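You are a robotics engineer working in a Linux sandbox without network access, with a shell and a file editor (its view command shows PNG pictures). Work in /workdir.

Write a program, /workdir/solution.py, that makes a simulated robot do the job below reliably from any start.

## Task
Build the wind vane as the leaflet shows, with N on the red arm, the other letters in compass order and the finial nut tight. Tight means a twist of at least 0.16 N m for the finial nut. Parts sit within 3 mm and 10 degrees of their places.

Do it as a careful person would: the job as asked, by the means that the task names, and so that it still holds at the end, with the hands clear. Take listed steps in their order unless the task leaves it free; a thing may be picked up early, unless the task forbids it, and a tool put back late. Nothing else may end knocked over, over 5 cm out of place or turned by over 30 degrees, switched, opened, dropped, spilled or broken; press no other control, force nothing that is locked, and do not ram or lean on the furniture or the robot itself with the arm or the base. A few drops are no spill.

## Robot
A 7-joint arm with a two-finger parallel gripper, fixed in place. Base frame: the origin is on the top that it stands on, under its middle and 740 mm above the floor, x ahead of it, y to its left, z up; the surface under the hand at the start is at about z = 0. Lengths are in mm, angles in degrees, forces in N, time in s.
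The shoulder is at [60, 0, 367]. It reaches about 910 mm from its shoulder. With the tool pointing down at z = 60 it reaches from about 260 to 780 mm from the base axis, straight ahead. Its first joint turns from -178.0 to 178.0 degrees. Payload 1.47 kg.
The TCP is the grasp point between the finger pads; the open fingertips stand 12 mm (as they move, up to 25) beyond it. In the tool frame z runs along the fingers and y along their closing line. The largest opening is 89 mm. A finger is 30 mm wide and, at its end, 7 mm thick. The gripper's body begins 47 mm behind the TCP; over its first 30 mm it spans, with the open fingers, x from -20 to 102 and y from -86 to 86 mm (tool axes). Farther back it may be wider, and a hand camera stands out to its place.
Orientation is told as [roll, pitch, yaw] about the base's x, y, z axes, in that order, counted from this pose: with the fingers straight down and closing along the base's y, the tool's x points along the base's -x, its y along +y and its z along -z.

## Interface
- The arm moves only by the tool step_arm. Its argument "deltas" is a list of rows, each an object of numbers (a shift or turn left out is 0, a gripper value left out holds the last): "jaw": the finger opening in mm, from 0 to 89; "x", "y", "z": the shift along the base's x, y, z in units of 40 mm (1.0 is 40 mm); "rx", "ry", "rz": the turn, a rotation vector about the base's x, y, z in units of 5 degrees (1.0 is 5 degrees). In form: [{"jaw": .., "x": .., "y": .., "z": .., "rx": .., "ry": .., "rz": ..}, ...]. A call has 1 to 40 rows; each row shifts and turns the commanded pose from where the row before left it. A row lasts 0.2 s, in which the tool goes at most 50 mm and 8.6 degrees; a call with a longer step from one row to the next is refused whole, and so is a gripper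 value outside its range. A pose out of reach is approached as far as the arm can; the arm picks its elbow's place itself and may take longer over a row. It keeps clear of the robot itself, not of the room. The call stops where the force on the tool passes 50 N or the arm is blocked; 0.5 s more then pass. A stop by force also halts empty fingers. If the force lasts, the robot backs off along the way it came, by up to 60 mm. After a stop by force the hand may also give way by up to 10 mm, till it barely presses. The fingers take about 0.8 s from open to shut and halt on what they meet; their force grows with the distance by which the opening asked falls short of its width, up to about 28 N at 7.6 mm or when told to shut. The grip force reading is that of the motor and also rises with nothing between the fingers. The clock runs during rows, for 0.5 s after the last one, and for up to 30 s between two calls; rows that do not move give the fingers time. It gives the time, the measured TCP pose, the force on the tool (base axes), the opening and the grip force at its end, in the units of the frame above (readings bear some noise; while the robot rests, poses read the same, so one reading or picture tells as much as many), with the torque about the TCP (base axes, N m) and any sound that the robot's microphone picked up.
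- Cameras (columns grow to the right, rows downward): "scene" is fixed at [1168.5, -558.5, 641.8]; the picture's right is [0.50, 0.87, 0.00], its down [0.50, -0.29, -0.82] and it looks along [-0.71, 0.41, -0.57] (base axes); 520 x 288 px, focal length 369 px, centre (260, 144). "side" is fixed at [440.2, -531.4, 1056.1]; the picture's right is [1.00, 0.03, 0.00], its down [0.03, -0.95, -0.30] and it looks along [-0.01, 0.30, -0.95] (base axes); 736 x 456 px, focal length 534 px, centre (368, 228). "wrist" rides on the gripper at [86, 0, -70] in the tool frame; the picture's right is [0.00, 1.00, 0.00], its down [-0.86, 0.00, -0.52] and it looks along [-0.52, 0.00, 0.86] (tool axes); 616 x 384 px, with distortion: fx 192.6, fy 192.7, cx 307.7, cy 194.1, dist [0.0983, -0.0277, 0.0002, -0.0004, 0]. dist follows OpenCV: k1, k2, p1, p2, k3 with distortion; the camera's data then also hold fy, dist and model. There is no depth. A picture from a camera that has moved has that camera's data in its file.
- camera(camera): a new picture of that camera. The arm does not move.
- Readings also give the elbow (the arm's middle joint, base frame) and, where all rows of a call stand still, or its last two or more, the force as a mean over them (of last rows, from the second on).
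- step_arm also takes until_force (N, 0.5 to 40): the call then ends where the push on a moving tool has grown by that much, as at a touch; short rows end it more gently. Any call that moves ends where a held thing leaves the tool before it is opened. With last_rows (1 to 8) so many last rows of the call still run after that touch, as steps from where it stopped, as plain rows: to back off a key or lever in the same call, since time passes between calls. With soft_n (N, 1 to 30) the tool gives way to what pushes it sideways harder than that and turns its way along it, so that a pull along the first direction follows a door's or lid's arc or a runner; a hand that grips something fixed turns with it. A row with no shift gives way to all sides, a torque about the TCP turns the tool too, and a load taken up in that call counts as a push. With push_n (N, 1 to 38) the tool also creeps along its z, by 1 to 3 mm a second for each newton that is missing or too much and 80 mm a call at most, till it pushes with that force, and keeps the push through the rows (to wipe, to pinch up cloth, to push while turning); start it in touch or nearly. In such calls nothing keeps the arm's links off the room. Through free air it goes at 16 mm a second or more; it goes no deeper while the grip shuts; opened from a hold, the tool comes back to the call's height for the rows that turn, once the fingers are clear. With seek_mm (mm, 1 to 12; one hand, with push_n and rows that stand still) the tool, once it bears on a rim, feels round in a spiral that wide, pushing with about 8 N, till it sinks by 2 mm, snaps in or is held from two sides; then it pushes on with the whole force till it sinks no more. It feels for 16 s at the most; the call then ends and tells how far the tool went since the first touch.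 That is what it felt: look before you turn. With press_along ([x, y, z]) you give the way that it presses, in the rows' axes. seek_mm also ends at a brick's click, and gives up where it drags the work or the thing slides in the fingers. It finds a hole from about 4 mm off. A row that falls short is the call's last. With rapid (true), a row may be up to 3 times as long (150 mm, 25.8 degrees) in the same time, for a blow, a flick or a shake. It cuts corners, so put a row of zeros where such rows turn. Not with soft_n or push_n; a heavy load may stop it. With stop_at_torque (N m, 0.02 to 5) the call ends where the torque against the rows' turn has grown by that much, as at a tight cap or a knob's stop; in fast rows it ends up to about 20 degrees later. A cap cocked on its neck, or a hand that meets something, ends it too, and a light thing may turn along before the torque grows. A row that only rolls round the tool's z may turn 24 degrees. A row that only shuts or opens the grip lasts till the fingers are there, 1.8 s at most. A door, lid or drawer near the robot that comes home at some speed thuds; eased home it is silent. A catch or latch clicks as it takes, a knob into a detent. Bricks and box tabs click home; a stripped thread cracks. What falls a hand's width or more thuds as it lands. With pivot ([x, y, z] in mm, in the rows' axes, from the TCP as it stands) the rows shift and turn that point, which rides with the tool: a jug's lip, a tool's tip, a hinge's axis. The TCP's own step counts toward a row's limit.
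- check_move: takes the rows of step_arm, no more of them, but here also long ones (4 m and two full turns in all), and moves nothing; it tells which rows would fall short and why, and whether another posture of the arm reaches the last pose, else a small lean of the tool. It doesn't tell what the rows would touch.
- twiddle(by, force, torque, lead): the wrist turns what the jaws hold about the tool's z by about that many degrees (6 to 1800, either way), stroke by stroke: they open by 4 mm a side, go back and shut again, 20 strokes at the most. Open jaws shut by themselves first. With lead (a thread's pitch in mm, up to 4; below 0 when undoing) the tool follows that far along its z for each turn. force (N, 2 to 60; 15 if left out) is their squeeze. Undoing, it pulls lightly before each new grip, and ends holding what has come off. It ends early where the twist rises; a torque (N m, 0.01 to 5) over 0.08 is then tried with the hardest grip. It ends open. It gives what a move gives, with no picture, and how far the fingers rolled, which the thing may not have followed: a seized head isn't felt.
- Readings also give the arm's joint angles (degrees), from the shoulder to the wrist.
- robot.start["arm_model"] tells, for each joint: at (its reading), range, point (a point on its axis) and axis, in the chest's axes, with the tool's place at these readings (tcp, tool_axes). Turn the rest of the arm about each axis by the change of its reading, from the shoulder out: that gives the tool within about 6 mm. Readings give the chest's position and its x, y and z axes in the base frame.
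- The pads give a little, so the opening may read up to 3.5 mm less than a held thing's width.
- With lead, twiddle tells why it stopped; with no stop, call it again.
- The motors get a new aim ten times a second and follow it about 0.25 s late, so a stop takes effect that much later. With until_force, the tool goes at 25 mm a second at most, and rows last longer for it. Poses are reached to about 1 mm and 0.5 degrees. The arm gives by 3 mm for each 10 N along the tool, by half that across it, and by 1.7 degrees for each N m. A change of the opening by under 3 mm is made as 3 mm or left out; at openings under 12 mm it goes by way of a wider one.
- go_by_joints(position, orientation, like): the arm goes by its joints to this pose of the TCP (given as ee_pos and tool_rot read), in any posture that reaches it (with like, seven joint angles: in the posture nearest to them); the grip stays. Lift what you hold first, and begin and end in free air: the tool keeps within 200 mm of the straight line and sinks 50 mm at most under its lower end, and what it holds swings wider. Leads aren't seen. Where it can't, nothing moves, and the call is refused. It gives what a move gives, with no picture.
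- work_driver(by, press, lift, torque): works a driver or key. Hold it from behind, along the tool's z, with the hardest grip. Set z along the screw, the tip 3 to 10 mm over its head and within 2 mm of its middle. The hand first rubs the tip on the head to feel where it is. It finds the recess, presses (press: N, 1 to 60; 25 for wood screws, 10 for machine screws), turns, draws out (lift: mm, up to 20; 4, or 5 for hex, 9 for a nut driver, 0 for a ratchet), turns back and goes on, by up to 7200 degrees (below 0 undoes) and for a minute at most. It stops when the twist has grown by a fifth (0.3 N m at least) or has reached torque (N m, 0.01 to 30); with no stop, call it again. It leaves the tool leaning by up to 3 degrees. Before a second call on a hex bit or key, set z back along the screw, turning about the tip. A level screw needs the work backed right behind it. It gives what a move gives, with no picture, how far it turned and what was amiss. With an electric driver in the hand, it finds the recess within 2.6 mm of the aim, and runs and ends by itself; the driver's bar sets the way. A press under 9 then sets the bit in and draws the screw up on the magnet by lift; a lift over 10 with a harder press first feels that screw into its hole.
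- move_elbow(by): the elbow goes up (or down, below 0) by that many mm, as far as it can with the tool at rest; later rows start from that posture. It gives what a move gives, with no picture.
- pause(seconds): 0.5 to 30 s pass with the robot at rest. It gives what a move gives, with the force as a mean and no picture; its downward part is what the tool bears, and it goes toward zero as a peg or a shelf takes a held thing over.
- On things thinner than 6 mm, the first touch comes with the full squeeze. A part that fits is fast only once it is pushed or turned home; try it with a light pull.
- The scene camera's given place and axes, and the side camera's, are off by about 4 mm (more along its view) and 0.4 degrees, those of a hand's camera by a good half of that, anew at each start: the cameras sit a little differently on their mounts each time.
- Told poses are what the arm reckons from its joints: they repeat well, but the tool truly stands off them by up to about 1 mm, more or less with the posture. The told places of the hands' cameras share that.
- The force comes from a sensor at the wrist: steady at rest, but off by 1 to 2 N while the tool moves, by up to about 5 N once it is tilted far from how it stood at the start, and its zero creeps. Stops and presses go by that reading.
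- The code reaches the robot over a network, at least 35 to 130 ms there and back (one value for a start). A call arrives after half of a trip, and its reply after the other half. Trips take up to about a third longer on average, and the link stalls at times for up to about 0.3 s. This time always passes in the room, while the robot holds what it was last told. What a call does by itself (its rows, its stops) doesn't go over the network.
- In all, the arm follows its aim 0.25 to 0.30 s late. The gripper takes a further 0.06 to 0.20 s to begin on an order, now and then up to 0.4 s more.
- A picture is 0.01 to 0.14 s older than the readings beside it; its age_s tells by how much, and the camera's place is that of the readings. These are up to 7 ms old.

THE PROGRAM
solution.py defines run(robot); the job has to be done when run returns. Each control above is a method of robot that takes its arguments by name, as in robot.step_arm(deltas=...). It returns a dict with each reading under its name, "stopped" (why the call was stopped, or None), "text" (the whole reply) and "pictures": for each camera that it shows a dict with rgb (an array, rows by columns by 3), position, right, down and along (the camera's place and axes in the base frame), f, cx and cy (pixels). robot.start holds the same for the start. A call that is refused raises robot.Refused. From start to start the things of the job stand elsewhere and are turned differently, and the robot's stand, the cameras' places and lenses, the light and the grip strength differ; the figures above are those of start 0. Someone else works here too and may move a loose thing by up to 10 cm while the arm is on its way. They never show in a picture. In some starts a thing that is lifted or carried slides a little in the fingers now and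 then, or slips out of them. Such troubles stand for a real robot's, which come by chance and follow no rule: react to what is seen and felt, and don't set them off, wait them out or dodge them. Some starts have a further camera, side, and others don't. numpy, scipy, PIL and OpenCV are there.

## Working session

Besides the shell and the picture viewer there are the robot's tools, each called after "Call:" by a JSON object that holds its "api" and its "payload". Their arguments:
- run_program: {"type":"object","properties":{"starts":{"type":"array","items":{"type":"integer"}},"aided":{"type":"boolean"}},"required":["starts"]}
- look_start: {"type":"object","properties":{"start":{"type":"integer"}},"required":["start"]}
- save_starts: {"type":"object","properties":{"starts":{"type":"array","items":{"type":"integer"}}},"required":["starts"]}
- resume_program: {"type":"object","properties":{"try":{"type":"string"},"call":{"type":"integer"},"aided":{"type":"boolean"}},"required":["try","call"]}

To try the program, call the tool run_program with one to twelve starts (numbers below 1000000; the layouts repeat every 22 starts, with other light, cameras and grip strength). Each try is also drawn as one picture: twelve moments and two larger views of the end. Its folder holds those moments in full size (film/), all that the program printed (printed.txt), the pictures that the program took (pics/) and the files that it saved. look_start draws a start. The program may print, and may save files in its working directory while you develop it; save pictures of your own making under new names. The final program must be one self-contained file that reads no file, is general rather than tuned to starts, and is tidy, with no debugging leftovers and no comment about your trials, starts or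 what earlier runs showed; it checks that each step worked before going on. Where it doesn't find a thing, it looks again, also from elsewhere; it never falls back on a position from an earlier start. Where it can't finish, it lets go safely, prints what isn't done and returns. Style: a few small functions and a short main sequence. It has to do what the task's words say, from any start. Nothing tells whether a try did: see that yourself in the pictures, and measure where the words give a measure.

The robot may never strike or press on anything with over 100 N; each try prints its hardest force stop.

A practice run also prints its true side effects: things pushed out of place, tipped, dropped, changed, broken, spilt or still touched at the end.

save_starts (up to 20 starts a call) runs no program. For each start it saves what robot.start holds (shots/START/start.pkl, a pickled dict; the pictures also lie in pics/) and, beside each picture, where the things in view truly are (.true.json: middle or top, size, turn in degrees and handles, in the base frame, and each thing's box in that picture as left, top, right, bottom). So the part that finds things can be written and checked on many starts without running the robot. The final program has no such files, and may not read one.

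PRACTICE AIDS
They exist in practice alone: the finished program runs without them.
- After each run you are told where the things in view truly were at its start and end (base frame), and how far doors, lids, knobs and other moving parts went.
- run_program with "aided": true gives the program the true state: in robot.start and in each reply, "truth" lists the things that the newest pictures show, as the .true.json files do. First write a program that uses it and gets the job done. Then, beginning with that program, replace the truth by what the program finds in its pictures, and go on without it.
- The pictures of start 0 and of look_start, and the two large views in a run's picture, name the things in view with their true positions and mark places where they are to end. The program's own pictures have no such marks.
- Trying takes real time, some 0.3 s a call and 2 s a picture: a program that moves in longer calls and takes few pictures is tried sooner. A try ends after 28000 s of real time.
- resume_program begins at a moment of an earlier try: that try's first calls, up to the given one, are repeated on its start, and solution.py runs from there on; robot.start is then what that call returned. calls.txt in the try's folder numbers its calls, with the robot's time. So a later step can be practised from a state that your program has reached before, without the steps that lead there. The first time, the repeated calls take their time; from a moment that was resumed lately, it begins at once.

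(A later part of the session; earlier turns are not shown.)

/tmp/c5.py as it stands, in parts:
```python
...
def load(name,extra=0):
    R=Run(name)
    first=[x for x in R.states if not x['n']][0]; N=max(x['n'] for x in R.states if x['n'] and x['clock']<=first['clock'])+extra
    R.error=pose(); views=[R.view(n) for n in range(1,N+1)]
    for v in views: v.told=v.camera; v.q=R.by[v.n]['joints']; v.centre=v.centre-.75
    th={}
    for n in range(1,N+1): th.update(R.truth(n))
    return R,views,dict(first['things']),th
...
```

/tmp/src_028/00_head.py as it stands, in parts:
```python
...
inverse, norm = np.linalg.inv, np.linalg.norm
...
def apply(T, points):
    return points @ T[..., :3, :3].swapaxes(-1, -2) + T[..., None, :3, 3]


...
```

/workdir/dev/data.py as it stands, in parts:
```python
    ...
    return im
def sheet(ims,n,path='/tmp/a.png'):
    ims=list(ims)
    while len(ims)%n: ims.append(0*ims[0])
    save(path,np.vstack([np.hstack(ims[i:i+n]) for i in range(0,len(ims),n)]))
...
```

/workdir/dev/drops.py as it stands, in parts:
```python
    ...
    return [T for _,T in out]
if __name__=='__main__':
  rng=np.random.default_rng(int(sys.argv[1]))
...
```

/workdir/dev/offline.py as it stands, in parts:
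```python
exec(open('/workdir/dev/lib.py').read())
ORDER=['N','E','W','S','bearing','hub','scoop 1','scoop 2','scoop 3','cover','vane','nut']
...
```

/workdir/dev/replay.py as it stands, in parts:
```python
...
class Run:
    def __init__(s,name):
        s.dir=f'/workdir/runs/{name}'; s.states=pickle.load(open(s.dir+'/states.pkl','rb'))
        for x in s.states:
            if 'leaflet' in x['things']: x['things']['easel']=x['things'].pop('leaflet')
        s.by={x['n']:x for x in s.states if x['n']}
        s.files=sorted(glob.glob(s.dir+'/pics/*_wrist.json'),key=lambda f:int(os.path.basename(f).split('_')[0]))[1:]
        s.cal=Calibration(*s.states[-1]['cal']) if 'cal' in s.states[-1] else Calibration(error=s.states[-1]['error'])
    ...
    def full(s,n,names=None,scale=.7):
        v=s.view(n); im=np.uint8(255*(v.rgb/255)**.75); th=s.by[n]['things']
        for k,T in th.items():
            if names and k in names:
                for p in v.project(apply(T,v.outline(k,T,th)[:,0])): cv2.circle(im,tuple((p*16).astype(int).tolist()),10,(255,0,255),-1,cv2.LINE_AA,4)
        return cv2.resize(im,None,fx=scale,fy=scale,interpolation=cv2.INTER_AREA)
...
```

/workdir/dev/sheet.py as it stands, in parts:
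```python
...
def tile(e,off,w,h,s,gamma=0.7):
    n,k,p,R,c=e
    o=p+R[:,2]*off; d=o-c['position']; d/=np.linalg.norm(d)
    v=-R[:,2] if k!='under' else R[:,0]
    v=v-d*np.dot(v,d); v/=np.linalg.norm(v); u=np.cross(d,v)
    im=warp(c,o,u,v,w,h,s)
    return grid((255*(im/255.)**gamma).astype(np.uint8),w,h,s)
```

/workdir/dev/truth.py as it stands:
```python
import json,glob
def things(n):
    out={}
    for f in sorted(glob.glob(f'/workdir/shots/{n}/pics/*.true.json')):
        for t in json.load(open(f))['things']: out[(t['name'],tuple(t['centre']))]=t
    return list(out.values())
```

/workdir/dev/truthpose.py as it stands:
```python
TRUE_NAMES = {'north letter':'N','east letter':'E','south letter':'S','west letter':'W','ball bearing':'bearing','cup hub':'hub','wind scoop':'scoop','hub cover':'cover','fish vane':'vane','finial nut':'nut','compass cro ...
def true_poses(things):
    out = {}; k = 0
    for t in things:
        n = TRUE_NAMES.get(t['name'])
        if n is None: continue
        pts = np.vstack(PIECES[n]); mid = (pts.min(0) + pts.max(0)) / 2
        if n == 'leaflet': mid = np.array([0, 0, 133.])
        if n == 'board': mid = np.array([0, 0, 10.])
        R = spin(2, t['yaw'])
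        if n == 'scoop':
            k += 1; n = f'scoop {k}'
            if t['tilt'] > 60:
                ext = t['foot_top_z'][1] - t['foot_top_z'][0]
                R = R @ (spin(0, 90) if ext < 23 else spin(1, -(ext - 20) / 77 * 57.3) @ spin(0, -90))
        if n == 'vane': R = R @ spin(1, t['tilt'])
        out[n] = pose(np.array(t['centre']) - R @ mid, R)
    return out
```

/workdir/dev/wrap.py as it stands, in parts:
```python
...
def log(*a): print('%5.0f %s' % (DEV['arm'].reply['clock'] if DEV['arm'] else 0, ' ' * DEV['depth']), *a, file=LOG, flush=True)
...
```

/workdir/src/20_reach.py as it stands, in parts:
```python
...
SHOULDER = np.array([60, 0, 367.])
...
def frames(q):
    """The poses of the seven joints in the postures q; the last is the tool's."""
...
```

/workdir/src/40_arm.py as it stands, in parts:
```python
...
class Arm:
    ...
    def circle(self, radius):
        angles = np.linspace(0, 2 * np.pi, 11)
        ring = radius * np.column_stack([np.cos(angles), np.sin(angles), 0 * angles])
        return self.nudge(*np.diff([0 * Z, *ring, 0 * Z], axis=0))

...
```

Call:
{"api": "run_program", "payload": {"starts": [4,11,2,24], "aided": true}}

```text
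start 4: the program ran to its end; ended at 1477 s after 1055 calls; force stops 0; side effects: none; picture: runs/031_start4/film.png
truly, at the start (base frame, mm): north letter middle [650.0, 354.0, 27.0], turned 2.0 degrees; east letter middle [598.0, 483.0, 27.0], turned 133.0 degrees; south letter middle [491.0, 523.0, 27.0], turned -99.0 degrees; west letter middle [684.0, 401.0, 27.0], turned -60.0 degrees; ball bearing middle [425.0, 101.0, 5.0], turned 6.0 degrees; cup hub middle [582.0, 558.0, 11.0], turned 114.0 degrees; wind scoop middle [290.0, -3.0, 9.0], turned 146.0 degrees; wind scoop middle [306.0, 102.0, 30.0], turned 170.0 degrees; wind scoop middle [208.0, 45.0, 9.0], turned -137.0 degrees; hub cover middle [452.0, 27.0, 15.0], turned -79.0 degrees; fish vane middle [287.0, 347.0, 32.0], turned 42.0 degrees; finial nut middle [284.0, 262.0, 14.0], turned 68.0 degrees; cup board middle [256.0, 134.0, 10.0], turned -128.0 degrees; leaflet middle [755.0, 64.0, 133.0], turned -136.0 degrees; compass cross middle [484.0, 293.0, 73.0], turned -135.0 degrees
truly, at the end (base frame, mm): north letter middle [558.0, 219.0, 41.0], turned -134.0 degrees; east letter middle [410.0, 219.0, 41.0], turned -135.0 degrees; south letter middle [410.0, 368.0, 41.0], turned -135.0 degrees; west letter middle [558.0, 367.0, 41.0], turned 45.0 degrees; ball bearing middle [484.0, 293.0, 55.0], turned 74.0 degrees; cup hub middle [484.0, 293.0, 71.0], turned -19.0 degrees; wind scoop middle [290.0, -3.0, 9.0], turned 146.0 degrees; wind scoop middle [306.0, 102.0, 30.0], turned 170.0 degrees; wind scoop middle [470.0, 246.0, 84.0], turned -109.0 degrees; hub cover middle [452.0, 27.0, 15.0], turned -79.0 degrees; fish vane middle [287.0, 347.0, 32.0], turned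 42.0 degrees; finial nut middle [284.0, 262.0, 14.0], turned 68.0 degrees; cup board middle [256.0, 134.0, 10.0], turned -128.0 degrees; compass cross middle [484.0, 293.0, 73.0], turned -135.0 degrees; vane rest middle [306.0, 389.0, 12.0], turned -133.0 degrees
E: it is not where it was
E: that was W
E: it is not where it was
E: that was W
E: that was S
E: it is not where it was
S: it is not where it was
bearing: it is not where it was
bearing: it is not where it was
scoop 2: the robot refuses every way
scoop 2: the robot refuses every way
scoop 2: the robot refuses every way
scoop 2: the robot refuses every way
scoop 2: the robot refuses every way
scoop 2: the robot refuses every way
scoop 2: the robot refuses every way
scoop 2: the robot refuses every way
scoop 2: the robot refuses every way
scoop 2: the robot refuses every way
Not done: scoop 2, scoop 3, cover, vane, nut

start 11: the program ran to its end; ended at 2362 s after 1388 calls; force stops 0; side effects: none; picture: runs/031_start11/film.png
truly, at the start (base frame, mm): north letter middle [249.0, -140.0, 27.0], turned 115.0 degrees; east letter middle [112.0, -195.0, 27.0], turned -89.0 degrees; south letter middle [313.0, -122.0, 27.0], turned 119.0 degrees; west letter middle [215.0, -78.0, 27.0], turned -61.0 degrees; ball bearing middle [196.0, 128.0, 5.0], turned -9.0 degrees; cup hub middle [220.0, -205.0, 11.0], turned 109.0 degrees; wind scoop middle [716.0, 153.0, 10.0], turned 72.0 degrees; wind scoop middle [300.0, 139.0, 15.0], turned 26.0 degrees; wind scoop middle [533.0, 226.0, 30.0], turned -114.0 degrees; hub cover middle [509.0, 329.0, 15.0], turned -39.0 degrees; fish vane middle [371.0, -230.0, 20.0], turned 51.0 degrees; finial nut middle [576.0, 398.0, 14.0], turned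 -166.0 degrees; leaflet middle [249.0, 366.0, 133.0], turned 69.0 degrees; compass cross middle [364.0, 60.0, 73.0], turned 45.0 degrees
truly, at the end (base frame, mm): north letter middle [288.0, 133.0, 41.0], turned 45.0 degrees; east letter middle [436.0, 133.0, 41.0], turned 45.0 degrees; south letter middle [436.0, -15.0, 41.0], turned 45.0 degrees; west letter middle [288.0, -14.0, 41.0], turned 45.0 degrees; ball bearing middle [362.0, 59.0, 55.0], turned -36.0 degrees; cup hub middle [362.0, 59.0, 71.0], turned 49.0 degrees; wind scoop middle [317.0, 42.0, 85.0], turned -161.0 degrees; wind scoop middle [400.0, 29.0, 85.0], turned -41.0 degrees; wind scoop middle [370.0, 107.0, 85.0], turned 79.0 degrees; hub cover middle [362.0, 59.0, 97.0], turned -169.0 degrees; fish vane middle [354.0, 51.0, 132.0], turned 45.0 degrees; finial nut middle [362.0, 59.0, 148.0], turned 153.0 degrees; compass cross middle [362.0, 59.0, 73.0], turned 45.0 degrees; vane rest middle [448.0, -98.0, 12.0], turned 45.0 degrees; cup board middle [602.0, 210.0, 10.0], turned 69.0 degrees; leaflet middle [249.0, 367.0, 133.0], turned 69.0 degrees
scoop 1: the robot refuses every way
scoop 1: the robot refuses every way
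scoop 1: the robot refuses every way
scoop 1: the robot refuses every way
scoop 1: the robot refuses every way
scoop 1: the robot refuses every way
scoop 1: the robot refuses every way
scoop 1: the robot refuses every way
The wind vane is built.

start 2: the program ran to its end; ended at 1199 s after 765 calls; force stops 0; side effects: none; picture: runs/031_start2/film.png
truly, at the start (base frame, mm): north letter middle [664.0, -315.0, 27.0], turned -137.0 degrees; east letter middle [464.0, -387.0, 27.0], turned -56.0 degrees; south letter middle [767.0, -461.0, 27.0], turned 47.0 degrees; west letter middle [759.0, -182.0, 27.0], turned -152.0 degrees; ball bearing middle [691.0, -446.0, 5.0], turned 106.0 degrees; cup hub middle [745.0, -332.0, 11.0], turned 14.0 degrees; wind scoop middle [293.0, 57.0, 16.0], turned -131.0 degrees; wind scoop middle [376.0, -69.0, 9.0], turned 55.0 degrees; wind scoop middle [332.0, -290.0, 9.0], turned 170.0 degrees; hub cover middle [194.0, -117.0, 15.0], turned -65.0 degrees; fish vane middle [521.0, 35.0, 20.0], turned 152.0 degrees; finial nut middle [379.0, 143.0, 14.0], turned -63.0 degrees; cup board middle [313.0, -17.0, 10.0], turned 127.0 degrees; vane rest middle [627.0, -82.0, 12.0], turned 135.0 degrees; compass cross middle [506.0, -201.0, 73.0], turned 135.0 degrees
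truly, at the end (base frame, mm): north letter middle [432.0, -276.0, 41.0], turned 135.0 degrees; east letter middle [431.0, -128.0, 41.0], turned 135.0 degrees; south letter middle [579.0, -127.0, 41.0], turned 134.0 degrees; west letter middle [579.0, -276.0, 41.0], turned 135.0 degrees; ball bearing middle [505.0, -202.0, 139.0], turned -167.0 degrees; cup hub middle [745.0, -332.0, 11.0], turned 14.0 degrees; wind scoop middle [293.0, 57.0, 16.0], turned -131.0 degrees; wind scoop middle [376.0, -69.0, 9.0], turned 55.0 degrees; wind scoop middle [332.0, -290.0, 9.0], turned 170.0 degrees; hub cover middle [194.0, -117.0, 15.0], turned -65.0 degrees; fish vane middle [521.0, 35.0, 20.0], turned 152.0 degrees; finial nut middle [379.0, 143.0, 14.0], turned -63.0 degrees; cup board middle [313.0, -17.0, 10.0], turned 127.0 degrees; vane rest middle [627.0, -82.0, 12.0], turned 135.0 degrees; compass cross middle [505.0, -202.0, 73.0], turned 135.0 degrees
S: it slipped out
bearing: it does not sit on its seat
bearing: it is not where it was
bearing: it is not to be seen
bearing: it is not to be seen
bearing: it is not to be seen
bearing: it is not to be seen
bearing: it is not to be seen
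bearing: it is not to be seen
bearing: it is not where it was
bearing: it is not to be seen
Not done: bearing, hub, scoop 1, scoop 2, scoop 3, cover, vane, nut

start 24: the program ran to its end; ended at 1124 s after 812 calls; force stops 0; side effects: none; picture: runs/031_start24/film.png
truly, at the start (base frame, mm): north letter middle [664.0, -315.0, 27.0], turned -137.0 degrees; east letter middle [464.0, -387.0, 27.0], turned -56.0 degrees; south letter middle [766.0, -462.0, 27.0], turned 47.0 degrees; west letter middle [759.0, -182.0, 27.0], turned -152.0 degrees; ball bearing middle [691.0, -447.0, 5.0], turned 106.0 degrees; cup hub middle [745.0, -333.0, 11.0], turned 14.0 degrees; wind scoop middle [293.0, 57.0, 16.0], turned -131.0 degrees; wind scoop middle [376.0, -69.0, 9.0], turned 55.0 degrees; wind scoop middle [332.0, -290.0, 9.0], turned 170.0 degrees; hub cover middle [194.0, -117.0, 15.0], turned -65.0 degrees; fish vane middle [521.0, 35.0, 20.0], turned 152.0 degrees; finial nut middle [379.0, 143.0, 14.0], turned -63.0 degrees; compass cross middle [506.0, -202.0, 73.0], turned 135.0 degrees; cup board middle [313.0, -17.0, 10.0], turned 127.0 degrees; leaflet middle [313.0, -477.0, 133.0], turned 130.0 degrees; vane rest middle [627.0, -82.0, 12.0], turned 135.0 degrees
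truly, at the end (base frame, mm): north letter middle [431.0, -276.0, 41.0], turned 136.0 degrees; east letter middle [432.0, -127.0, 41.0], turned 135.0 degrees; south letter middle [580.0, -127.0, 41.0], turned 135.0 degrees; west letter middle [580.0, -275.0, 41.0], turned 135.0 degrees; ball bearing middle [506.0, -201.0, 55.0], turned -7.0 degrees; cup hub middle [505.0, -201.0, 71.0], turned 134.0 degrees; wind scoop middle [293.0, 57.0, 16.0], turned -131.0 degrees; wind scoop middle [376.0, -69.0, 9.0], turned 55.0 degrees; wind scoop middle [332.0, -290.0, 9.0], turned 170.0 degrees; hub cover middle [194.0, -117.0, 15.0], turned -65.0 degrees; fish vane middle [521.0, 35.0, 20.0], turned 152.0 degrees; finial nut middle [379.0, 143.0, 14.0], turned -63.0 degrees; cup board middle [313.0, -17.0, 10.0], turned 127.0 degrees; compass cross middle [505.0, -201.0, 73.0], turned 135.0 degrees; vane rest middle [627.0, -82.0, 12.0], turned 135.0 degrees
scoop 1: the robot refuses every way
scoop 1: the robot refuses every way
scoop 1: the robot refuses every way
scoop 1: the robot refuses every way
scoop 1: the robot refuses every way
scoop 1: the robot refuses every way
scoop 1: the robot refuses every way
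scoop 1: the robot refuses every way
scoop 1: the robot refuses every way
scoop 1: the robot refuses every way
Not done: scoop 1, scoop 2, scoop 3, cover, vane, nut
```

```bash
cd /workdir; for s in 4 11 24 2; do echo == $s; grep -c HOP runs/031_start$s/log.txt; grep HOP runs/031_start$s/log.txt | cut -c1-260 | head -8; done
```

```text
== 4
164
 1216      HOP refused it found no way there; nothing moved [-69.2  33.2  84.1 157.4 -74.3  39.1  90.8] [-84.8  39.4  95.2 170.1 -80.3  66.6  36. ]
 1216      HOP refused it found no way there; nothing moved [-69.2  33.2  84.1 157.4 -74.3  39.1  90.8] [-84.8  39.4  95.2 170.1 -80.3  66.6  36. ]
 1218      HOP refused it found no way there; nothing moved [-77.3  35.   89.6 163.9 -76.8  51.2  62.8] [-84.8  39.4  95.2 170.1 -80.3  66.6  36. ]
 1218      HOP refused it found no way there; nothing moved [-77.3  35.   89.6 163.9 -76.8  51.2  62.8] [-84.8  39.4  95.2 170.1 -80.3  66.6  36. ]
 1218      HOP refused it found no way there; nothing moved [-77.3  35.   89.6 163.9 -76.8  51.2  62.8] [-84.8  39.4  95.2 170.1 -80.3  66.6  36. ]
 1220      HOP refused it found no way there; nothing moved [-81.6  36.4  92.9 167.2 -78.3  58.   49. ] [-84.8  39.4  95.2 170.1 -80.3  66.6  36. ]
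 1224      HOP refused it found no way there; nothing moved [ -65.7   16.1   70.5  161.3 -105.9   34.6  -46.1] [ -59.1   -4.6   58.5  165.5 -142.     1.2  -69. ]
 1224      HOP refused it found no way there; nothing moved [ -65.7   16.1   70.5  161.3 -105.9   34.6  -46.1] [ -59.1   -4.6   58.5  165.5 -142.     1.2  -69. ]
== 11
53
  889      HOP refused it found no way there; nothing moved [-85.   30.6  84.9 153.8  16.9  11.3  71.1] [-108.9   33.8   95.1  163.5   70.4    1.5   45. ]
  891      HOP refused it found no way there; nothing moved [-96.9  29.7  90.3 157.9  48.5   8.9  54.3] [-108.9   28.4   95.9  162.1   78.8    6.4   39. ]
  891      HOP refused it found no way there; nothing moved [-96.9  29.7  90.3 157.9  48.5   8.9  54.3] [-108.9   28.4   95.9  162.1   78.8    6.4   39. ]
  891      HOP refused it found no way there; nothing moved [-96.9  29.7  90.3 157.9  48.5   8.9  54.3] [-102.9   29.1   93.1  160.    63.6    7.7   46.6]
  891      HOP refused it found no way there; nothing moved [-96.9  29.7  90.3 157.9  48.5   8.9  54.3] [-102.9   29.1   93.1  160.    63.6    7.7   46.6]
  894      HOP refused it found no way there; nothing moved [-100.7   29.1   91.8  159.1   59.1    8.5   48.6] [-104.9   28.9   94.   160.7   68.7    7.2   44.1]
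  973      HOP refused it found no way there; nothing moved [-108.4   24.3   94.8  147.6   42.1   20.2 -117.2] [-117.7   55.4   80.1  164.1   62.7    5.9 -153. ]
  973      HOP refused it found no way there; nothing moved [-108.4   24.3   94.8  147.6   42.1   20.2 -117.2] [-117.7   55.4   80.1  164.1   62.7    5.9 -153. ]
== 24
186
  839     HOP refused it found no way there; nothing moved [-94.2  24.4  81.3 163.7 -72.5  21.5 129.9] [-100.6   15.5   85.8  170.3 -115.2    7.5  150.8]
  840     HOP refused it found no way there; nothing moved [-95.9  23.3  79.5 167.9 -72.7  10.1 132.6] [ -86.6   12.6   74.7  171.9 -117.1   10.1  144. ]
  840     HOP refused it found no way there; nothing moved [-95.9  23.3  79.5 167.9 -72.7  10.1 132.6] [-91.3  17.9  77.1 169.9 -94.9  10.1 138.3]
  840     HOP refused it found no way there; nothing moved [-95.9  23.3  79.5 167.9 -72.7  10.1 132.6] [-91.3  17.9  77.1 169.9 -94.9  10.1 138.3]
  840     HOP refused it found no way there; nothing moved [-95.9  23.3  79.5 167.9 -72.7  10.1 132.6] [-92.8  19.7  77.9 169.2 -87.5  10.1 136.4]
  840     HOP refused it found no way there; nothing moved [-95.9  23.3  79.5 167.9 -72.7  10.1 132.6] [-93.6  20.6  78.3 168.9 -83.8  10.1 135.5]
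  849      HOP refused it found no way there; nothing moved [ -91.8   25.1   90.8  166.8 -113.6   28.6  -15.9] [-101.4   16.9   83.7  165.7 -152.7    3.2  -39. ]
  849      HOP refused it found no way there; nothing moved [ -91.8   25.1   90.8  166.8 -113.6   28.6  -15.9] [-101.4   16.9   83.7  165.7 -152.7    3.2  -39. ]
== 2
18
  812      HOP refused it found no way there; nothing moved [-124.9   52.8  103.7  161.3  -48.1   61.5  -27. ] [-156.1   59.6  115.   169.5  -51.4   74.5  -81. ]
  812      HOP refused it found no way there; nothing moved [-124.9   52.8  103.7  161.3  -48.1   61.5  -27. ] [-156.1   59.6  115.   169.5  -51.4   74.5  -81. ]
  814      HOP refused it found no way there; nothing moved [-139.8   57.9  108.8  165.4  -51.    69.3  -52.8] [-156.1   59.6  115.   169.5  -51.4   74.5  -81. ]
  814      HOP refused it found no way there; nothing moved [-139.8   57.9  108.8  165.4  -51.    69.3  -52.8] [-156.1   59.6  115.   169.5  -51.4   74.5  -81. ]
  816      HOP refused it found no way there; nothing moved [-147.    60.8  110.8  167.2  -52.5   73.5  -65.9] [-156.1   59.6  115.   169.5  -51.4   74.5  -81. ]
  816      HOP refused it found no way there; nothing moved [-147.    60.8  110.8  167.2  -52.5   73.5  -65.9] [-156.1   59.6  115.   169.5  -51.4   74.5  -81. ]
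  816      HOP refused it found no way there; nothing moved [-147.    60.8  110.8  167.2  -52.5   73.5  -65.9] [-155.5   58.8  112.8  170.1  -51.8   72.9  -84. ]
  816      HOP refused it found no way there; nothing moved [-147.    60.8  110.8  167.2  -52.5   73.5  -65.9] [-155.5   58.8  112.8  170.1  -51.8   72.9  -84. ]
```

```bash
cd /workdir && ls runs/031_start4 && grep -n go_by runs/031_start4/calls.txt | head -5 | cut -c1-300; python - <<'E'
import pickle,numpy as np,re
s=pickle.load(open('shots/4/start.pkl','rb'))
for j in s['arm_model']['joints'] if isinstance(s['arm_model'],dict) and 'joints' in s['arm_model'] else [s['arm_model']]: print(j)
E
cat dev/lib.py
```

```text
calls.txt
film
film.png
log.txt
pics
printed.txt
solution.py
states.pkl
3:3 5.4 s go_by_joints
4:4 6.9 s go_by_joints
6:6 9.2 s go_by_joints
8:8 11.1 s go_by_joints
10:10 14.2 s go_by_joints
{'at': [88.81, -36.21, -68.19, 130.31, -35.95, 69.25, -140.39], 'range': [[-175.0, 175.0], [-116.0, 118.0], [-175.0, 175.0], [-3.0, 181.0], [-175.0, 175.0], [-95.0, 178.0], [-175.0, 175.0]], 'point': [[60.0, 0.0, 0.0], [60.0, 0.0, 0.0], [56.4, -173.1, 236.4], [105.5, -158.3, 248.0], [398.4, 24.9, 185.2], [398.4, 24.9, 185.2], [457.0, 73.3, 88.2]], 'axis': [[0.0, 0.0, 1.0], [-0.9998, 0.0207, 0.0], [-0.0122, -0.5907, 0.8068], [-0.3559, 0.7566, 0.5485], [0.7205, 0.5959, -0.3545], [-0.6375, 0.7704, -0.0006], [0.0002, -0.0005, -1.0]], 'slides': [False, False, False, False, False, False, False], 'tcp': [457.0, 73.2, -61.6], 'tool_axes': [[-1.0, 0.0, -0.0002], [0.0, 1.0, -0.0005], [0.0002, -0.0005, -1.0]]}
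import sys,glob,pickle,time,json
sys.path.insert(0,'/workdir/dev')
for _f in sorted(glob.glob('/workdir/src/*.py')): exec(compile(open(_f).read(),_f,'exec'))
exec(compile(open('/workdir/dev/truthpose.py').read(),'truthpose','exec'))
from truth import things as saved_things
np.set_printoptions(precision=2,suppress=True,linewidth=200)
def save(p,im): cv2.imwrite(p,np.ascontiguousarray(im[:,:,::-1]))
```

```bash
cd /workdir && for s in 4 11 24 2; do grep "HOP" runs/031_start$s/log.txt | grep -v refused | cut -c1-220| head; done; for s in 4 11 24 2; do grep -h "HOP refused" runs/031_start$s/log.txt | sed 's/.*HOP refused//' | cut -c1-40 | sort | uniq -c; done
```

```text
 1240     HOP False 1.7s [-53.3   3.7  41.5 158.9  27.   36.6  66.2] [-63.    0.6  63.8 158.   31.   32.5  63.3] [-46.7   0.2  47.7 158.1  31.8  32.5  62.6]
     23  it found no way there; nothing moved [ 
    140  it found no way there; nothing moved [-
     53  it found no way there; nothing moved [-
    108  it found no way there; nothing moved [ 
     78  it found no way there; nothing moved [-
     18  it found no way there; nothing moved [-
```

```bash
cd /workdir && cat > dev/refused.py <<'E'
exec(open('/workdir/dev/lib.py').read())
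import re,os
def load():
    bad,good=[],[]
    for d in sorted(glob.glob('/workdir/runs/0[23][0-9]_start*')):
        if os.path.exists(d+'/log.txt'):
            for l in open(d+'/log.txt'):
                if 'HOP refused' in l:
                    a,b=[np.array(x.split(),float) for x in re.findall(r'\[([^\]]*)\]',l)[-2:]]
                    bad.append(b); good.append(a)
        if os.path.exists(d+'/states.pkl'):
            try: good+=[s['joints'] for s in pickle.load(open(d+'/states.pkl','rb'))]
            except Exception as e: pass
    return np.unique(np.array(bad),axis=0),np.unique(np.array(good),axis=0)
if __name__=='__main__':
    bad,good=load(); print(len(bad),len(good))
    import matplotlib; matplotlib.use('Agg'); import matplotlib.pyplot as plt
    def feats(q):
        F=frames(q); t=F[:,6,:3,3]; w=F[:,4,:3,3]; fl=apply(F[:,6],np.array([[0,0,-150.]]))[:,0]
        return dict(q4=q[:,3],q6=q[:,5],q5=q[:,4],rtool=norm(t[:,:2]-(60,0),axis=1),ztool=t[:,2],rw=norm(w[:,:2]-(60,0),axis=1),zw=w[:,2],rfl=norm(fl[:,:2]-(60,0),axis=1),zfl=fl[:,2],q2=q[:,1])
    fb,fg=feats(bad),feats(good)
    fig,ax=plt.subplots(2,3,figsize=(15,9))
    for a,(x,y) in zip(ax.ravel(),[('q4','q6'),('q4','q5'),('rtool','ztool'),('rw','zw'),('rfl','zfl'),('q4','q2')]):
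        a.plot(fg[x],fg[y],'g.',ms=3); a.plot(fb[x],fb[y],'rx',ms=4); a.set_xlabel(x); a.set_ylabel(y)
    plt.tight_layout(); plt.savefig('/tmp/a.png',dpi=70)
E
OMP_NUM_THREADS=1 python dev/refused.py
```

```text
197 1778Traceback (most recent call last):
  File "/workdir/dev/refused.py", line 17, in <module>
    import matplotlib; matplotlib.use('Agg'); import matplotlib.pyplot as plt
    ^^^^^^^^^^^^^^^^^
ModuleNotFoundError: No module named 'matplotlib'
```

```bash
cd /workdir && cat > dev/plot.py <<'E'
import numpy as np,cv2
def scatter(panels,path='/tmp/a.png',cols=3,W=420,H=330):
    """panels: list of (xlabel,ylabel,[(x,y,bgr),...])"""
    ims=[]
    for xl,yl,sets in panels:
        im=np.full((H,W,3),255,np.uint8)
        xs=np.concatenate([s[0] for s in sets]); ys=np.concatenate([s[1] for s in sets])
        x0,x1,y0,y1=xs.min(),xs.max()+1e-9,ys.min(),ys.max()+1e-9
        px=lambda x:(45+(x-x0)/(x1-x0)*(W-60)); py=lambda y:(H-30-(y-y0)/(y1-y0)*(H-50))
        for t in np.linspace(x0,x1,6): cv2.line(im,(int(px(t)),15),(int(px(t)),H-28),(225,)*3); cv2.putText(im,'%.3g'%t,(int(px(t))-12,H-15),0,.35,(0,0,0))
        for t in np.linspace(y0,y1,6): cv2.line(im,(43,int(py(t))),(W-10,int(py(t))),(225,)*3); cv2.putText(im,'%.3g'%t,(2,int(py(t))+4),0,.35,(0,0,0))
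        for x,y,c in sets:
            for a,b in zip(px(np.array(x)),py(np.array(y))): cv2.circle(im,(int(a),int(b)),1,c,-1)
        cv2.putText(im,'%s (x) vs %s (y)'%(xl,yl),(60,12),0,.45,(0,0,0)); ims.append(im)
    while len(ims)%cols: ims.append(ims[0]*0+255)
    cv2.imwrite(path,np.vstack([np.hstack(ims[i:i+cols]) for i in range(0,len(ims),cols)]))
E
python - <<'E'
s=open('/workdir/dev/refused.py').read()
s=s.replace("    import matplotlib; matplotlib.use('Agg'); import matplotlib.pyplot as plt\n","    from plot import scatter\n")
s=s[:s.index("    fig,ax")]+"""    scatter([(x,y,[(fg[x],fg[y],(0,160,0)),(fb[x],fb[y],(0,0,255))]) for x,y in [('q4','q6'),('q4','q5'),('rtool','ztool'),('rw','zw'),('rfl','zfl'),('q4','q2')]])
"""
open('/workdir/dev/refused.py','w').write(s)
E
OMP_NUM_THREADS=1 python dev/refused.py
```

```text
197 1778
```

View /tmp/a.png

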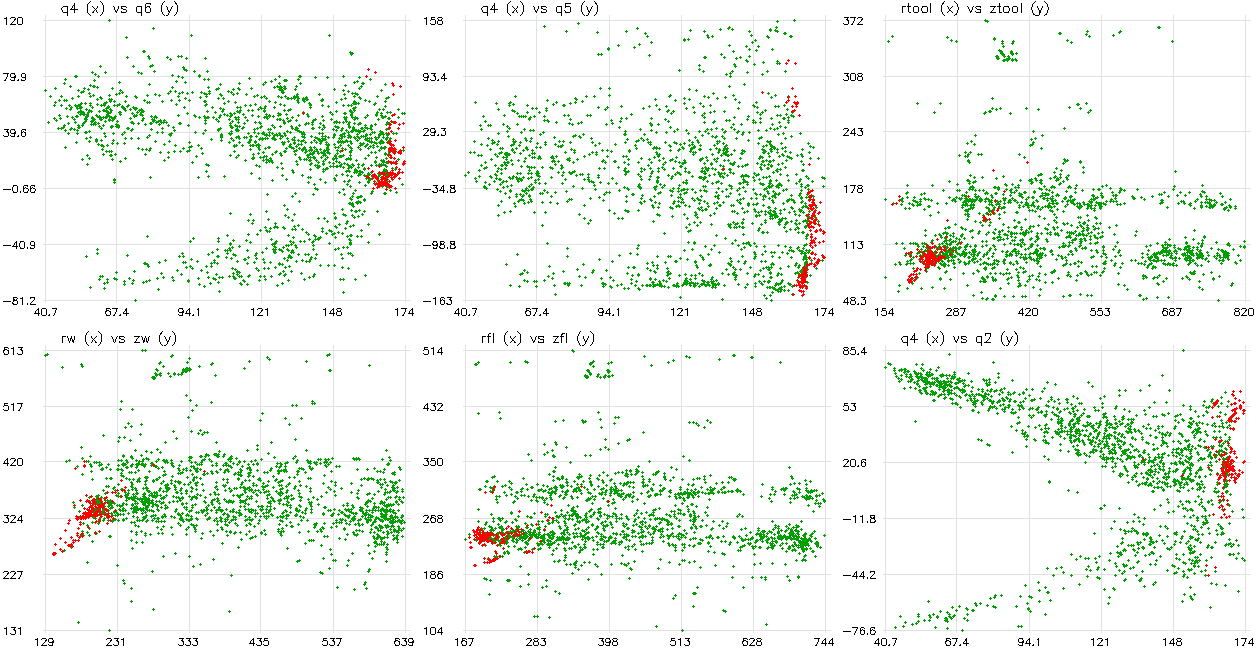

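```bash
cd /workdir && cat > /tmp/r2.py <<'E'
import sys; sys.path.insert(0,'/workdir/dev')
from refused import *
from plot import scatter
bad,good=load()
def segd(a0,a1,b0,b1):
    t=np.linspace(0,1,12)[:,None,None]
    A=a0+t*(a1-a0); B=b0+t*(b1-b0)
    return norm(A[:,None]-B[None],axis=-1).min((0,1))
def feats(q):
    F=frames(q); P=lambda i,p: apply(F[:,i],np.array([p],float))[:,0]
    S=np.tile(SHOULDER,(len(q),1)); base=S*(1,1,0)+(0,0,100)
    el=F[:,3,:3,3]; w=F[:,4,:3,3]; j7=P(6,(0,0,-246.8)); fl=P(6,(0,0,-150)); cam=P(6,(90,0,-83)); up=P(2,(0,0,200))
    return dict(q4=q[:,3],q6=q[:,5],w_base=segd(w,w,S,base),j7_base=segd(j7,fl,S,base),w_up=segd(w,w,S,up),j7_up=segd(j7,fl,S,up),cam=segd(cam,cam,S,base),lobe=segd(P(4,(0,-55,-110)),P(4,(0,-55,0)),S,up),
      pole=np.min([segd(x,x,S*0+(-110,175,100),S*0+(-110,175,900)) for x in (el,w,j7)],0))
fb,fg=feats(bad),feats(good)
scatter([(x,y,[(fg[x][m],fg[y][m],(0,160,0)),(fb[x],fb[y],(0,0,255))]) for m in [fg['q4']>135] for x,y in [('q4','w_base'),('q4','j7_base'),('q4','j7_up'),('q4','cam'),('q4','lobe'),('q4','q6')]])
print(bad[bad[:,3]<160])
E
OMP_NUM_THREADS=1 python /tmp/r2.py
```

```text
[[-110.9  -39.    86.2  159.9  107.8   79.3   19.2]
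 [-110.3   12.6  106.4  151.1   74.4   26.5  -50.3]
 [ -49.2   21.8   65.1  136.6  -13.1   53.  -141. ]]
```

View /tmp/a.png

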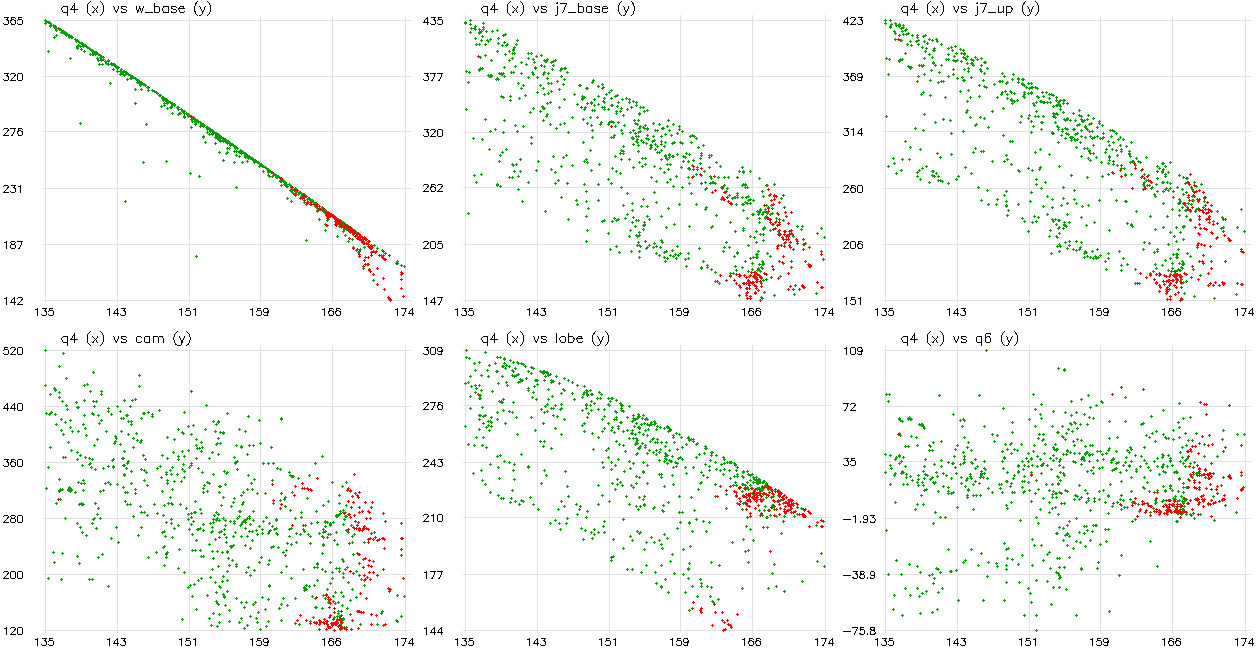

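```bash
cd /workdir; grep -h "HOP refused" runs/031_start*/log.txt | grep -E "151\.1|136\.6" | cut -c1-200 | head; cat dev/layouts.py; cat dev/offline.py
```

```text
 1388       HOP refused it found no way there; nothing moved [-117.6   56.7   78.   162.2   51.1    8.5 -139.5] [-110.3   12.6  106.4  151.1   74.4   26.5  -50.3]
 1654      HOP refused it found no way there; nothing moved [-73.8  -9.7  99.3 133.1  13.9  33.4 -56. ] [ -49.2   21.8   65.1  136.6  -13.1   53.  -141. ]
exec(open('/workdir/dev/offline.py').read())
for i in range(int(sys.argv[1]),22,2):
    th=world(i); out=[]; t=time.time()
    if 'cross' not in th: print(i,'no cross'); continue
    for name in ORDER:
        if name not in th: out.append(name+':absent'); continue
        p=direct_plan(th,name)
        if p is None:
            t1=time.time(); p=staging_plan(th,name)
            out.append(f'{name}:'+(f'STAGE(w{p.hold.width:.0f} c{p.hold.cost:.0f} lean{lean(th[name]@p.hold.aim):.0f} skew{gap(p.hold.aim,p.hold.tool)[1]:.0f} up{p.place[2,:3].round(1)}' if p else 'NONE(')+f' r{norm(th[name][:2,3]):.0f} {time.time()-t1:.0f}s)')
        elif p.hold.cost>75: out.append(f'{name}:(w{p.hold.width:.0f} c{p.hold.cost:.0f} lean{lean(th[name]@p.hold.aim):.0f}/{lean(p.place@p.hold.aim):.0f})')
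        s=seats(th,name); th[name]=s[np.argmin(gap(s,p.place)[0])] if p else s[0]
    print(i,f'{time.time()-t:.0f}s',*out,flush=True)
exec(open('/workdir/dev/lib.py').read())
ORDER=['N','E','W','S','bearing','hub','scoop 1','scoop 2','scoop 3','cover','vane','nut']
def world(i):
    t=saved_things(i); th=true_poses(t.values() if isinstance(t,dict) else t)
    th['stand']=pose()
    if 'cross' in th: th['walls']=th['cross'].copy()
    if 'leaflet' in th: th['easel']=th.pop('leaflet')
    return th
```

```bash
cd /workdir && cat dev/see.sh; W=200 dev/see.sh 031_start2 600 860 | grep -v HOP | head -120
```

```text
#!/bin/bash
# usage: see.sh run [from-time to-time]  : log without nudges
awk -v a=${2:-0} -v b=${3:-99999} '$1>=a && $1<=b' /workdir/runs/$1/log.txt | grep -v '^ *[0-9]* *\. ' | grep -v -e 'direct_plan None' -e '  direct_plan [A-Za-z]' | cut -c1-${W:-210}
  604     press 41
  661     STOP stopped in row 7: the held thing left the tool; the commanded pose is now the measured one [ 501.6 -199.2  168.2] [ 1.1 -0.2  0.5] 13.2
  665     confirm bearing
  674      -> look views[67, 68] 1s
  674      fit cross [67, 68] share 0.55 moved [-0.1  0.3  0.7] [ 0.2 -0.   0.2] err[ 0.5  1.7 -0.6][0. 0. 0.]
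  674      fit bearing [67, 68] share 0.12 moved [-0.   0.2  2.5] [-1.3 -1.1 -0.1] err[  0.4   2.  -82.1]1.0
  691      -> look views[69, 70, 71] 2s
  691      fit cross [69, 70, 71] share 0.51 moved [-0.1 -0.3  1.4] [-0.1 -0.1 -0.4] err[0.3 1.4 0.8][0. 0. 0.]
  691      fit bearing [69, 70, 71] share 0.12 moved [-0.1 -0.4  2.4] [-2.2  0.9 -0. ] err[  0.2   1.1 -80.8]2.0
  691      lose bearing
  691     !! confirm it does not sit on its seat
  691    !! press_bearing it does not sit on its seat
  691   !! fit_bearing it does not sit on its seat
  702   -> look views[72, 73] 1s
  702   fit cross [72, 73] share 0.51 moved [ 0.5 -0.5 -1.1] [-0.1  0.1 -0.1] err[ 0.8  1.  -0.4][-0.  0. -0.]
  702  !! advance it does not sit on its seat
  702  advance bearing
  702   find_on_cross bearing
  715    -> look views[74, 75] 1s
  715    fit cross [74, 75] share 0.55 moved [-0.5  0.6  0.4] [ 0.1 -0.1  0.2] err[0.3 1.6 0. ][0. 0. 0.]
  715   -> find_on_cross False 4s
  715   find_again bearing
  735    -> look views[76, 77, 78] 2s
  735    discovered
  760    -> look views[79, 80, 81, 82, 83, 84, 85, 86] 4s
  760    -> search bearing 0.52 err[-122.9  451.4 -124.6]58.0 bearing 0.52 err[-128.1  451.4 -119.2]53.0 bearing 0.51 err[-122.5  453.  -126.6]58.0 2s
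  760    discovered bearing err[-122.9  451.4 -124.6]58.0 |
  760   -> find_again True 9s
  760   inspect bearing
  778    -> look views[87, 88, 89] 1s
  778    lose bearing
  778   !! inspect it is not where it was
  778  !! advance it is not where it was
  778  advance bearing
  778   find_on_cross bearing
  787    -> look views[90, 91] 1s
  787    fit cross [90, 91] share 0.55 moved [ 0.2 -0.3  0.1] [-0.1 -0.  -0.2] err[0.4 1.2 0.2][-0. -0. -0.]
  787   -> find_on_cross False 3s
  787   find_again bearing
  807    -> look views[92, 93, 94] 1s
  807    -> search bearing 0.17 err[ -42.8  382.8 -111.8]92.0 bearing 0.15 err[ -43.2  383.3 -113.7]92.0 bearing 0.13 err[ -43.   382.3 -111.6]90.0 0s
  807    discovered
  816     !! travel the robot refuses every way
  816     !! travel the robot refuses every way
  816     !! travel the robot refuses every way
  836    -> look views[95, 96, 97, 98, 99, 100, 101] 8s
  836    discovered
  836   -> find_again False 10s
  836  !! advance it is not to be seen
  836  advance bearing
  836   find_on_cross bearing
  850    -> look views[102, 103] 1s
  850    fit cross [102, 103] share 0.53 moved [-0.6  0.4 -0. ] [-0.   0.1  0. ] err[-0.2  1.6  0.2][-0.  0.  0.]
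  850   -> find_on_cross False 4s
  850   find_again bearing
```

```bash
cd /workdir && awk '$1>=555 && $1<=665' runs/031_start2/log.txt | cut -c1-150 | awk 'NR<=62 || NR%6==0' 
```

```text
  555     . [ 0.2 -0.2 -1.5] [ 501.1 -203.   182.6] F [ 0.9 -0.2 -0.8] 25.2
  557     . [ 0.1 -0.1 -1.8] [ 502.  -204.2  180.2] F [ 0.7  0.  -1. ] 25.2
  558     . [-0.4  0.5 -2.3] [ 500.9 -202.9  177.9] F [ 0.9 -0.3 -0.9] 25.2
  560     . [ 0.2 -0.2 -0.9] [ 501.2 -203.   177. ] F [ 0.9 -0.2 -0.8] 25.2
  561     . [ 0.1 -0.1 -0.9] [ 501.  -203.9  176.7] F [ 0.9  0.  -0.6] 25.2
  562     . [ 0.2  0.3 -0.9] [ 500.9 -203.5  176.5] F [ 0.3 -1.5  2.1] 25.2
  564     . [ 0.1 -0.1 -0.9] [ 501.  -203.5  176.5] F [-1.4 -0.2  3.4] 25.2
  567    . circle 1.0 [ 501.4 -203.9  176.3] F [ 0.2 -1.5  2.6] 25.2
  567    press 3.5 0.0
  569     . [-0.1 -0.2 -0.8] [ 501.4 -203.9  176.3] F [-0.4 -1.3  4.6] 25.2
  572    . circle 1.7 [ 501.4 -205.   176. ] F [-0.7 -2.   4.5] 25.2
  572    press 3.5 0.0
  575    . circle 2.4 [ 499.7 -204.8  173.3] F [-3.4 -2.3 -0.3] 25.2
  575    press 14 0
  577     . [-0.6 -0.3 -0.8] [ 499.6 -204.9  173.3] F [-4.1 -0.7  2.3] 25.2
  578     . [-0.7 -0.1 -0.9] [ 499.5 -204.8  173.3] F [-2.4 -0.8  3.3] 25.2
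  580     . [-0.5 -0.1 -0.9] [ 499.5 -204.8  173.3] F [-2.3 -0.9  3.5] 25.2
  581     . [-0.4 -0.1 -0.9] [ 499.4 -204.8  173.3] F [-1.2 -0.9  4.8] 25.2
  583     . [-0.3 -0.1 -0.9] [ 499.3 -204.9  173.2] F [-2.   0.7  7.4] 25.2
  584     . [-0.4  0.1 -0.9] [ 499. -205.  173.] F [-2.9  1.   9.5] 25.2
  585     . [-0.5  0.2 -0.9] [ 498.9 -204.9  172.9] F [-0.5 -0.5  8.5] 25.2
  587     . [-0.2 -0.1 -0.9] [ 498.9 -204.9  172.9] F [-1.2  0.  10.8] 25.2
  588     . [-0.3  0.  -0.9] [ 498.9 -204.9  172.9] F [-2.   0.6 13.1] 25.2
  590     . [-0.4  0.1 -0.9] [ 498.9 -204.9  172.9] F [-2.2  0.5 13.1] 25.2
  591     . [-0.4  0.1 -0.9] [ 498.4 -205.   172.1] F [-0.7  0.  13.4] 25.2
  591    release bearing Hold(w26 c29 skew0)
  595    press_bearing
  604     . 0.0 [ 505.2 -200.8  193.1] F [ 0.8 -0.4 -0.5] 13.2
  604     press 41
  606      . [ 0.1  0.1 -0.8] [ 505.5 -199.6  193.2] F [ 0.8 -0.2 -0.2] 13.2
  607      . [-0.  -0.5 -0.9] [ 505.5 -200.6  192.2] F [ 0.7 -0.1 -0.5] 13.2
  609      . [-0.1  0.1 -1.5] [ 505.5 -200.6  190.2] F [ 0.7 -0.1 -0.1] 13.2
  610      . [-0.1  0.1 -3. ] [ 505.6 -200.5  187. ] F [ 0.7 -0.2 -0.5] 13.2
  611      . [-0.1  0.  -4. ] [ 505.7 -200.5  183.6] F [ 0.7  0.  -0.2] 13.2
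  613      . [-0.2  0.  -4. ] [ 505.6 -200.7  181. ] F [ 2.5 -0.6  1.9] 13.7
  614      . [ 0.2  0.  -3.9] [ 506.2 -200.3  180.2] F [1.1 0.8 8.3] 13.2
  616      . [-0.4  0.1 -1.2] [ 506.9 -200.3  179.5] F [2.3 1.8 8.5] 13.7
  617      . [-0.5  0.2 -1. ] [ 507.  -200.1  179.4] F [3.3 1.6 9.6] 13.7
  618      . [-0.4  0.1 -0.9] [ 507.  -200.   179.3] F [3.5 1.6 9.7] 13.7
  620      . [-0.4  0.  -0.9] [ 507.5 -199.5  178.9] F [ 3.1  2.2 11. ] 13.7
  621      . [-0.7 -0.1 -0.9] [ 507.5 -199.4  178.8] F [ 4.4  2.8 11. ] 13.7
  623      . [-0.5 -0.1 -0.9] [ 507.5 -199.2  178.6] F [ 5.3  2.8 12. ] 13.7
  624      . [-0.4 -0.2 -0.9] [ 507.7 -199.2  178.1] F [ 4.8  4.4 13.9] 13.7
  626      . [-0.5  0.  -0.9] [ 507.6 -199.1  178. ] F [ 5.8  4.  13.4] 13.7
  627      . [-0.3 -0.1 -0.9] [ 507.7 -199.1  178. ] F [ 5.   4.2 15.3] 13.7
  628      . [-0.5 -0.  -0.9] [ 507.5 -199.   177.9] F [ 5.9  4.2 16.3] 13.7
  630      . [-0.3 -0.1 -0.9] [ 507.6 -199.   177.7] F [ 5.5  4.4 17.9] 13.7
  631      . [-0.4 -0.1 -0.9] [ 507.5 -198.9  177.6] F [ 6.9  4.2 17.2] 13.7
  633      . [-0.1 -0.1 -0.9] [ 507.7 -198.7  177.6] F [ 6.4  5.8 19.4] 13.7
  634      . [-0.3 -0.  -0.9] [ 507.8 -198.7  177.3] F [ 5.7  6.1 20.9] 13.7
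  636      . [-0.5  0.  -0.9] [ 507.6 -198.6  177.3] F [ 7.   5.7 20.6] 13.7
  637      . [-0.2 -0.1 -0.9] [ 507.6 -198.7  177.2] F [ 6.6  6.  22.3] 13.7
  638      . [-0.2  0.  -0.9] [ 507.5 -198.9  176.6] F [ 6.5  6.3 22.5] 13.7
  640      . [-0.2  0.2 -0.9] [ 507.5 -198.9  176.1] F [ 5.8  6.4 23.4] 13.7
  641      . [-0.3  0.2 -0.9] [ 507.5 -198.8  175.2] F [ 6.5  6.2 22.6] 13.7
  643      . [-0.2  0.1 -1.3] [ 507.5 -198.9  174.3] F [ 7.5  5.9 22.9] 13.7
  644      . [-0.   0.1 -1.4] [ 507.5 -198.8  172.8] F [ 7.5  4.5 22.8] 13.7
  646      . [-0.  -0.2 -2.2] [ 507.7 -198.7  170.5] F [ 7.7  6.1 22.8] 13.7
  647      . [-0.1  0.  -3.4] [ 507.7 -198.8  168.3] F [ 6.5  6.6 25.6] 13.7
  648      . [-0.3  0.2 -3.3] [ 507.9 -198.9  168.3] F [ 3.1  6.6 31.4] 14.1
  650      . [-0.9  0.2 -0.9] [ 507.8 -198.8  168.3] F [ 4.3  6.5 32.7] 13.7
  651      . [-0.7  0.1 -0.9] [ 507.5 -198.6  168.3] F [ 5.3  6.5 33.9] 14.1
  658      . [-0.2 -0.2 -0.9] [ 506.8 -197.5  168.3] F [ 2.9  9.  40.5] 10.1
```

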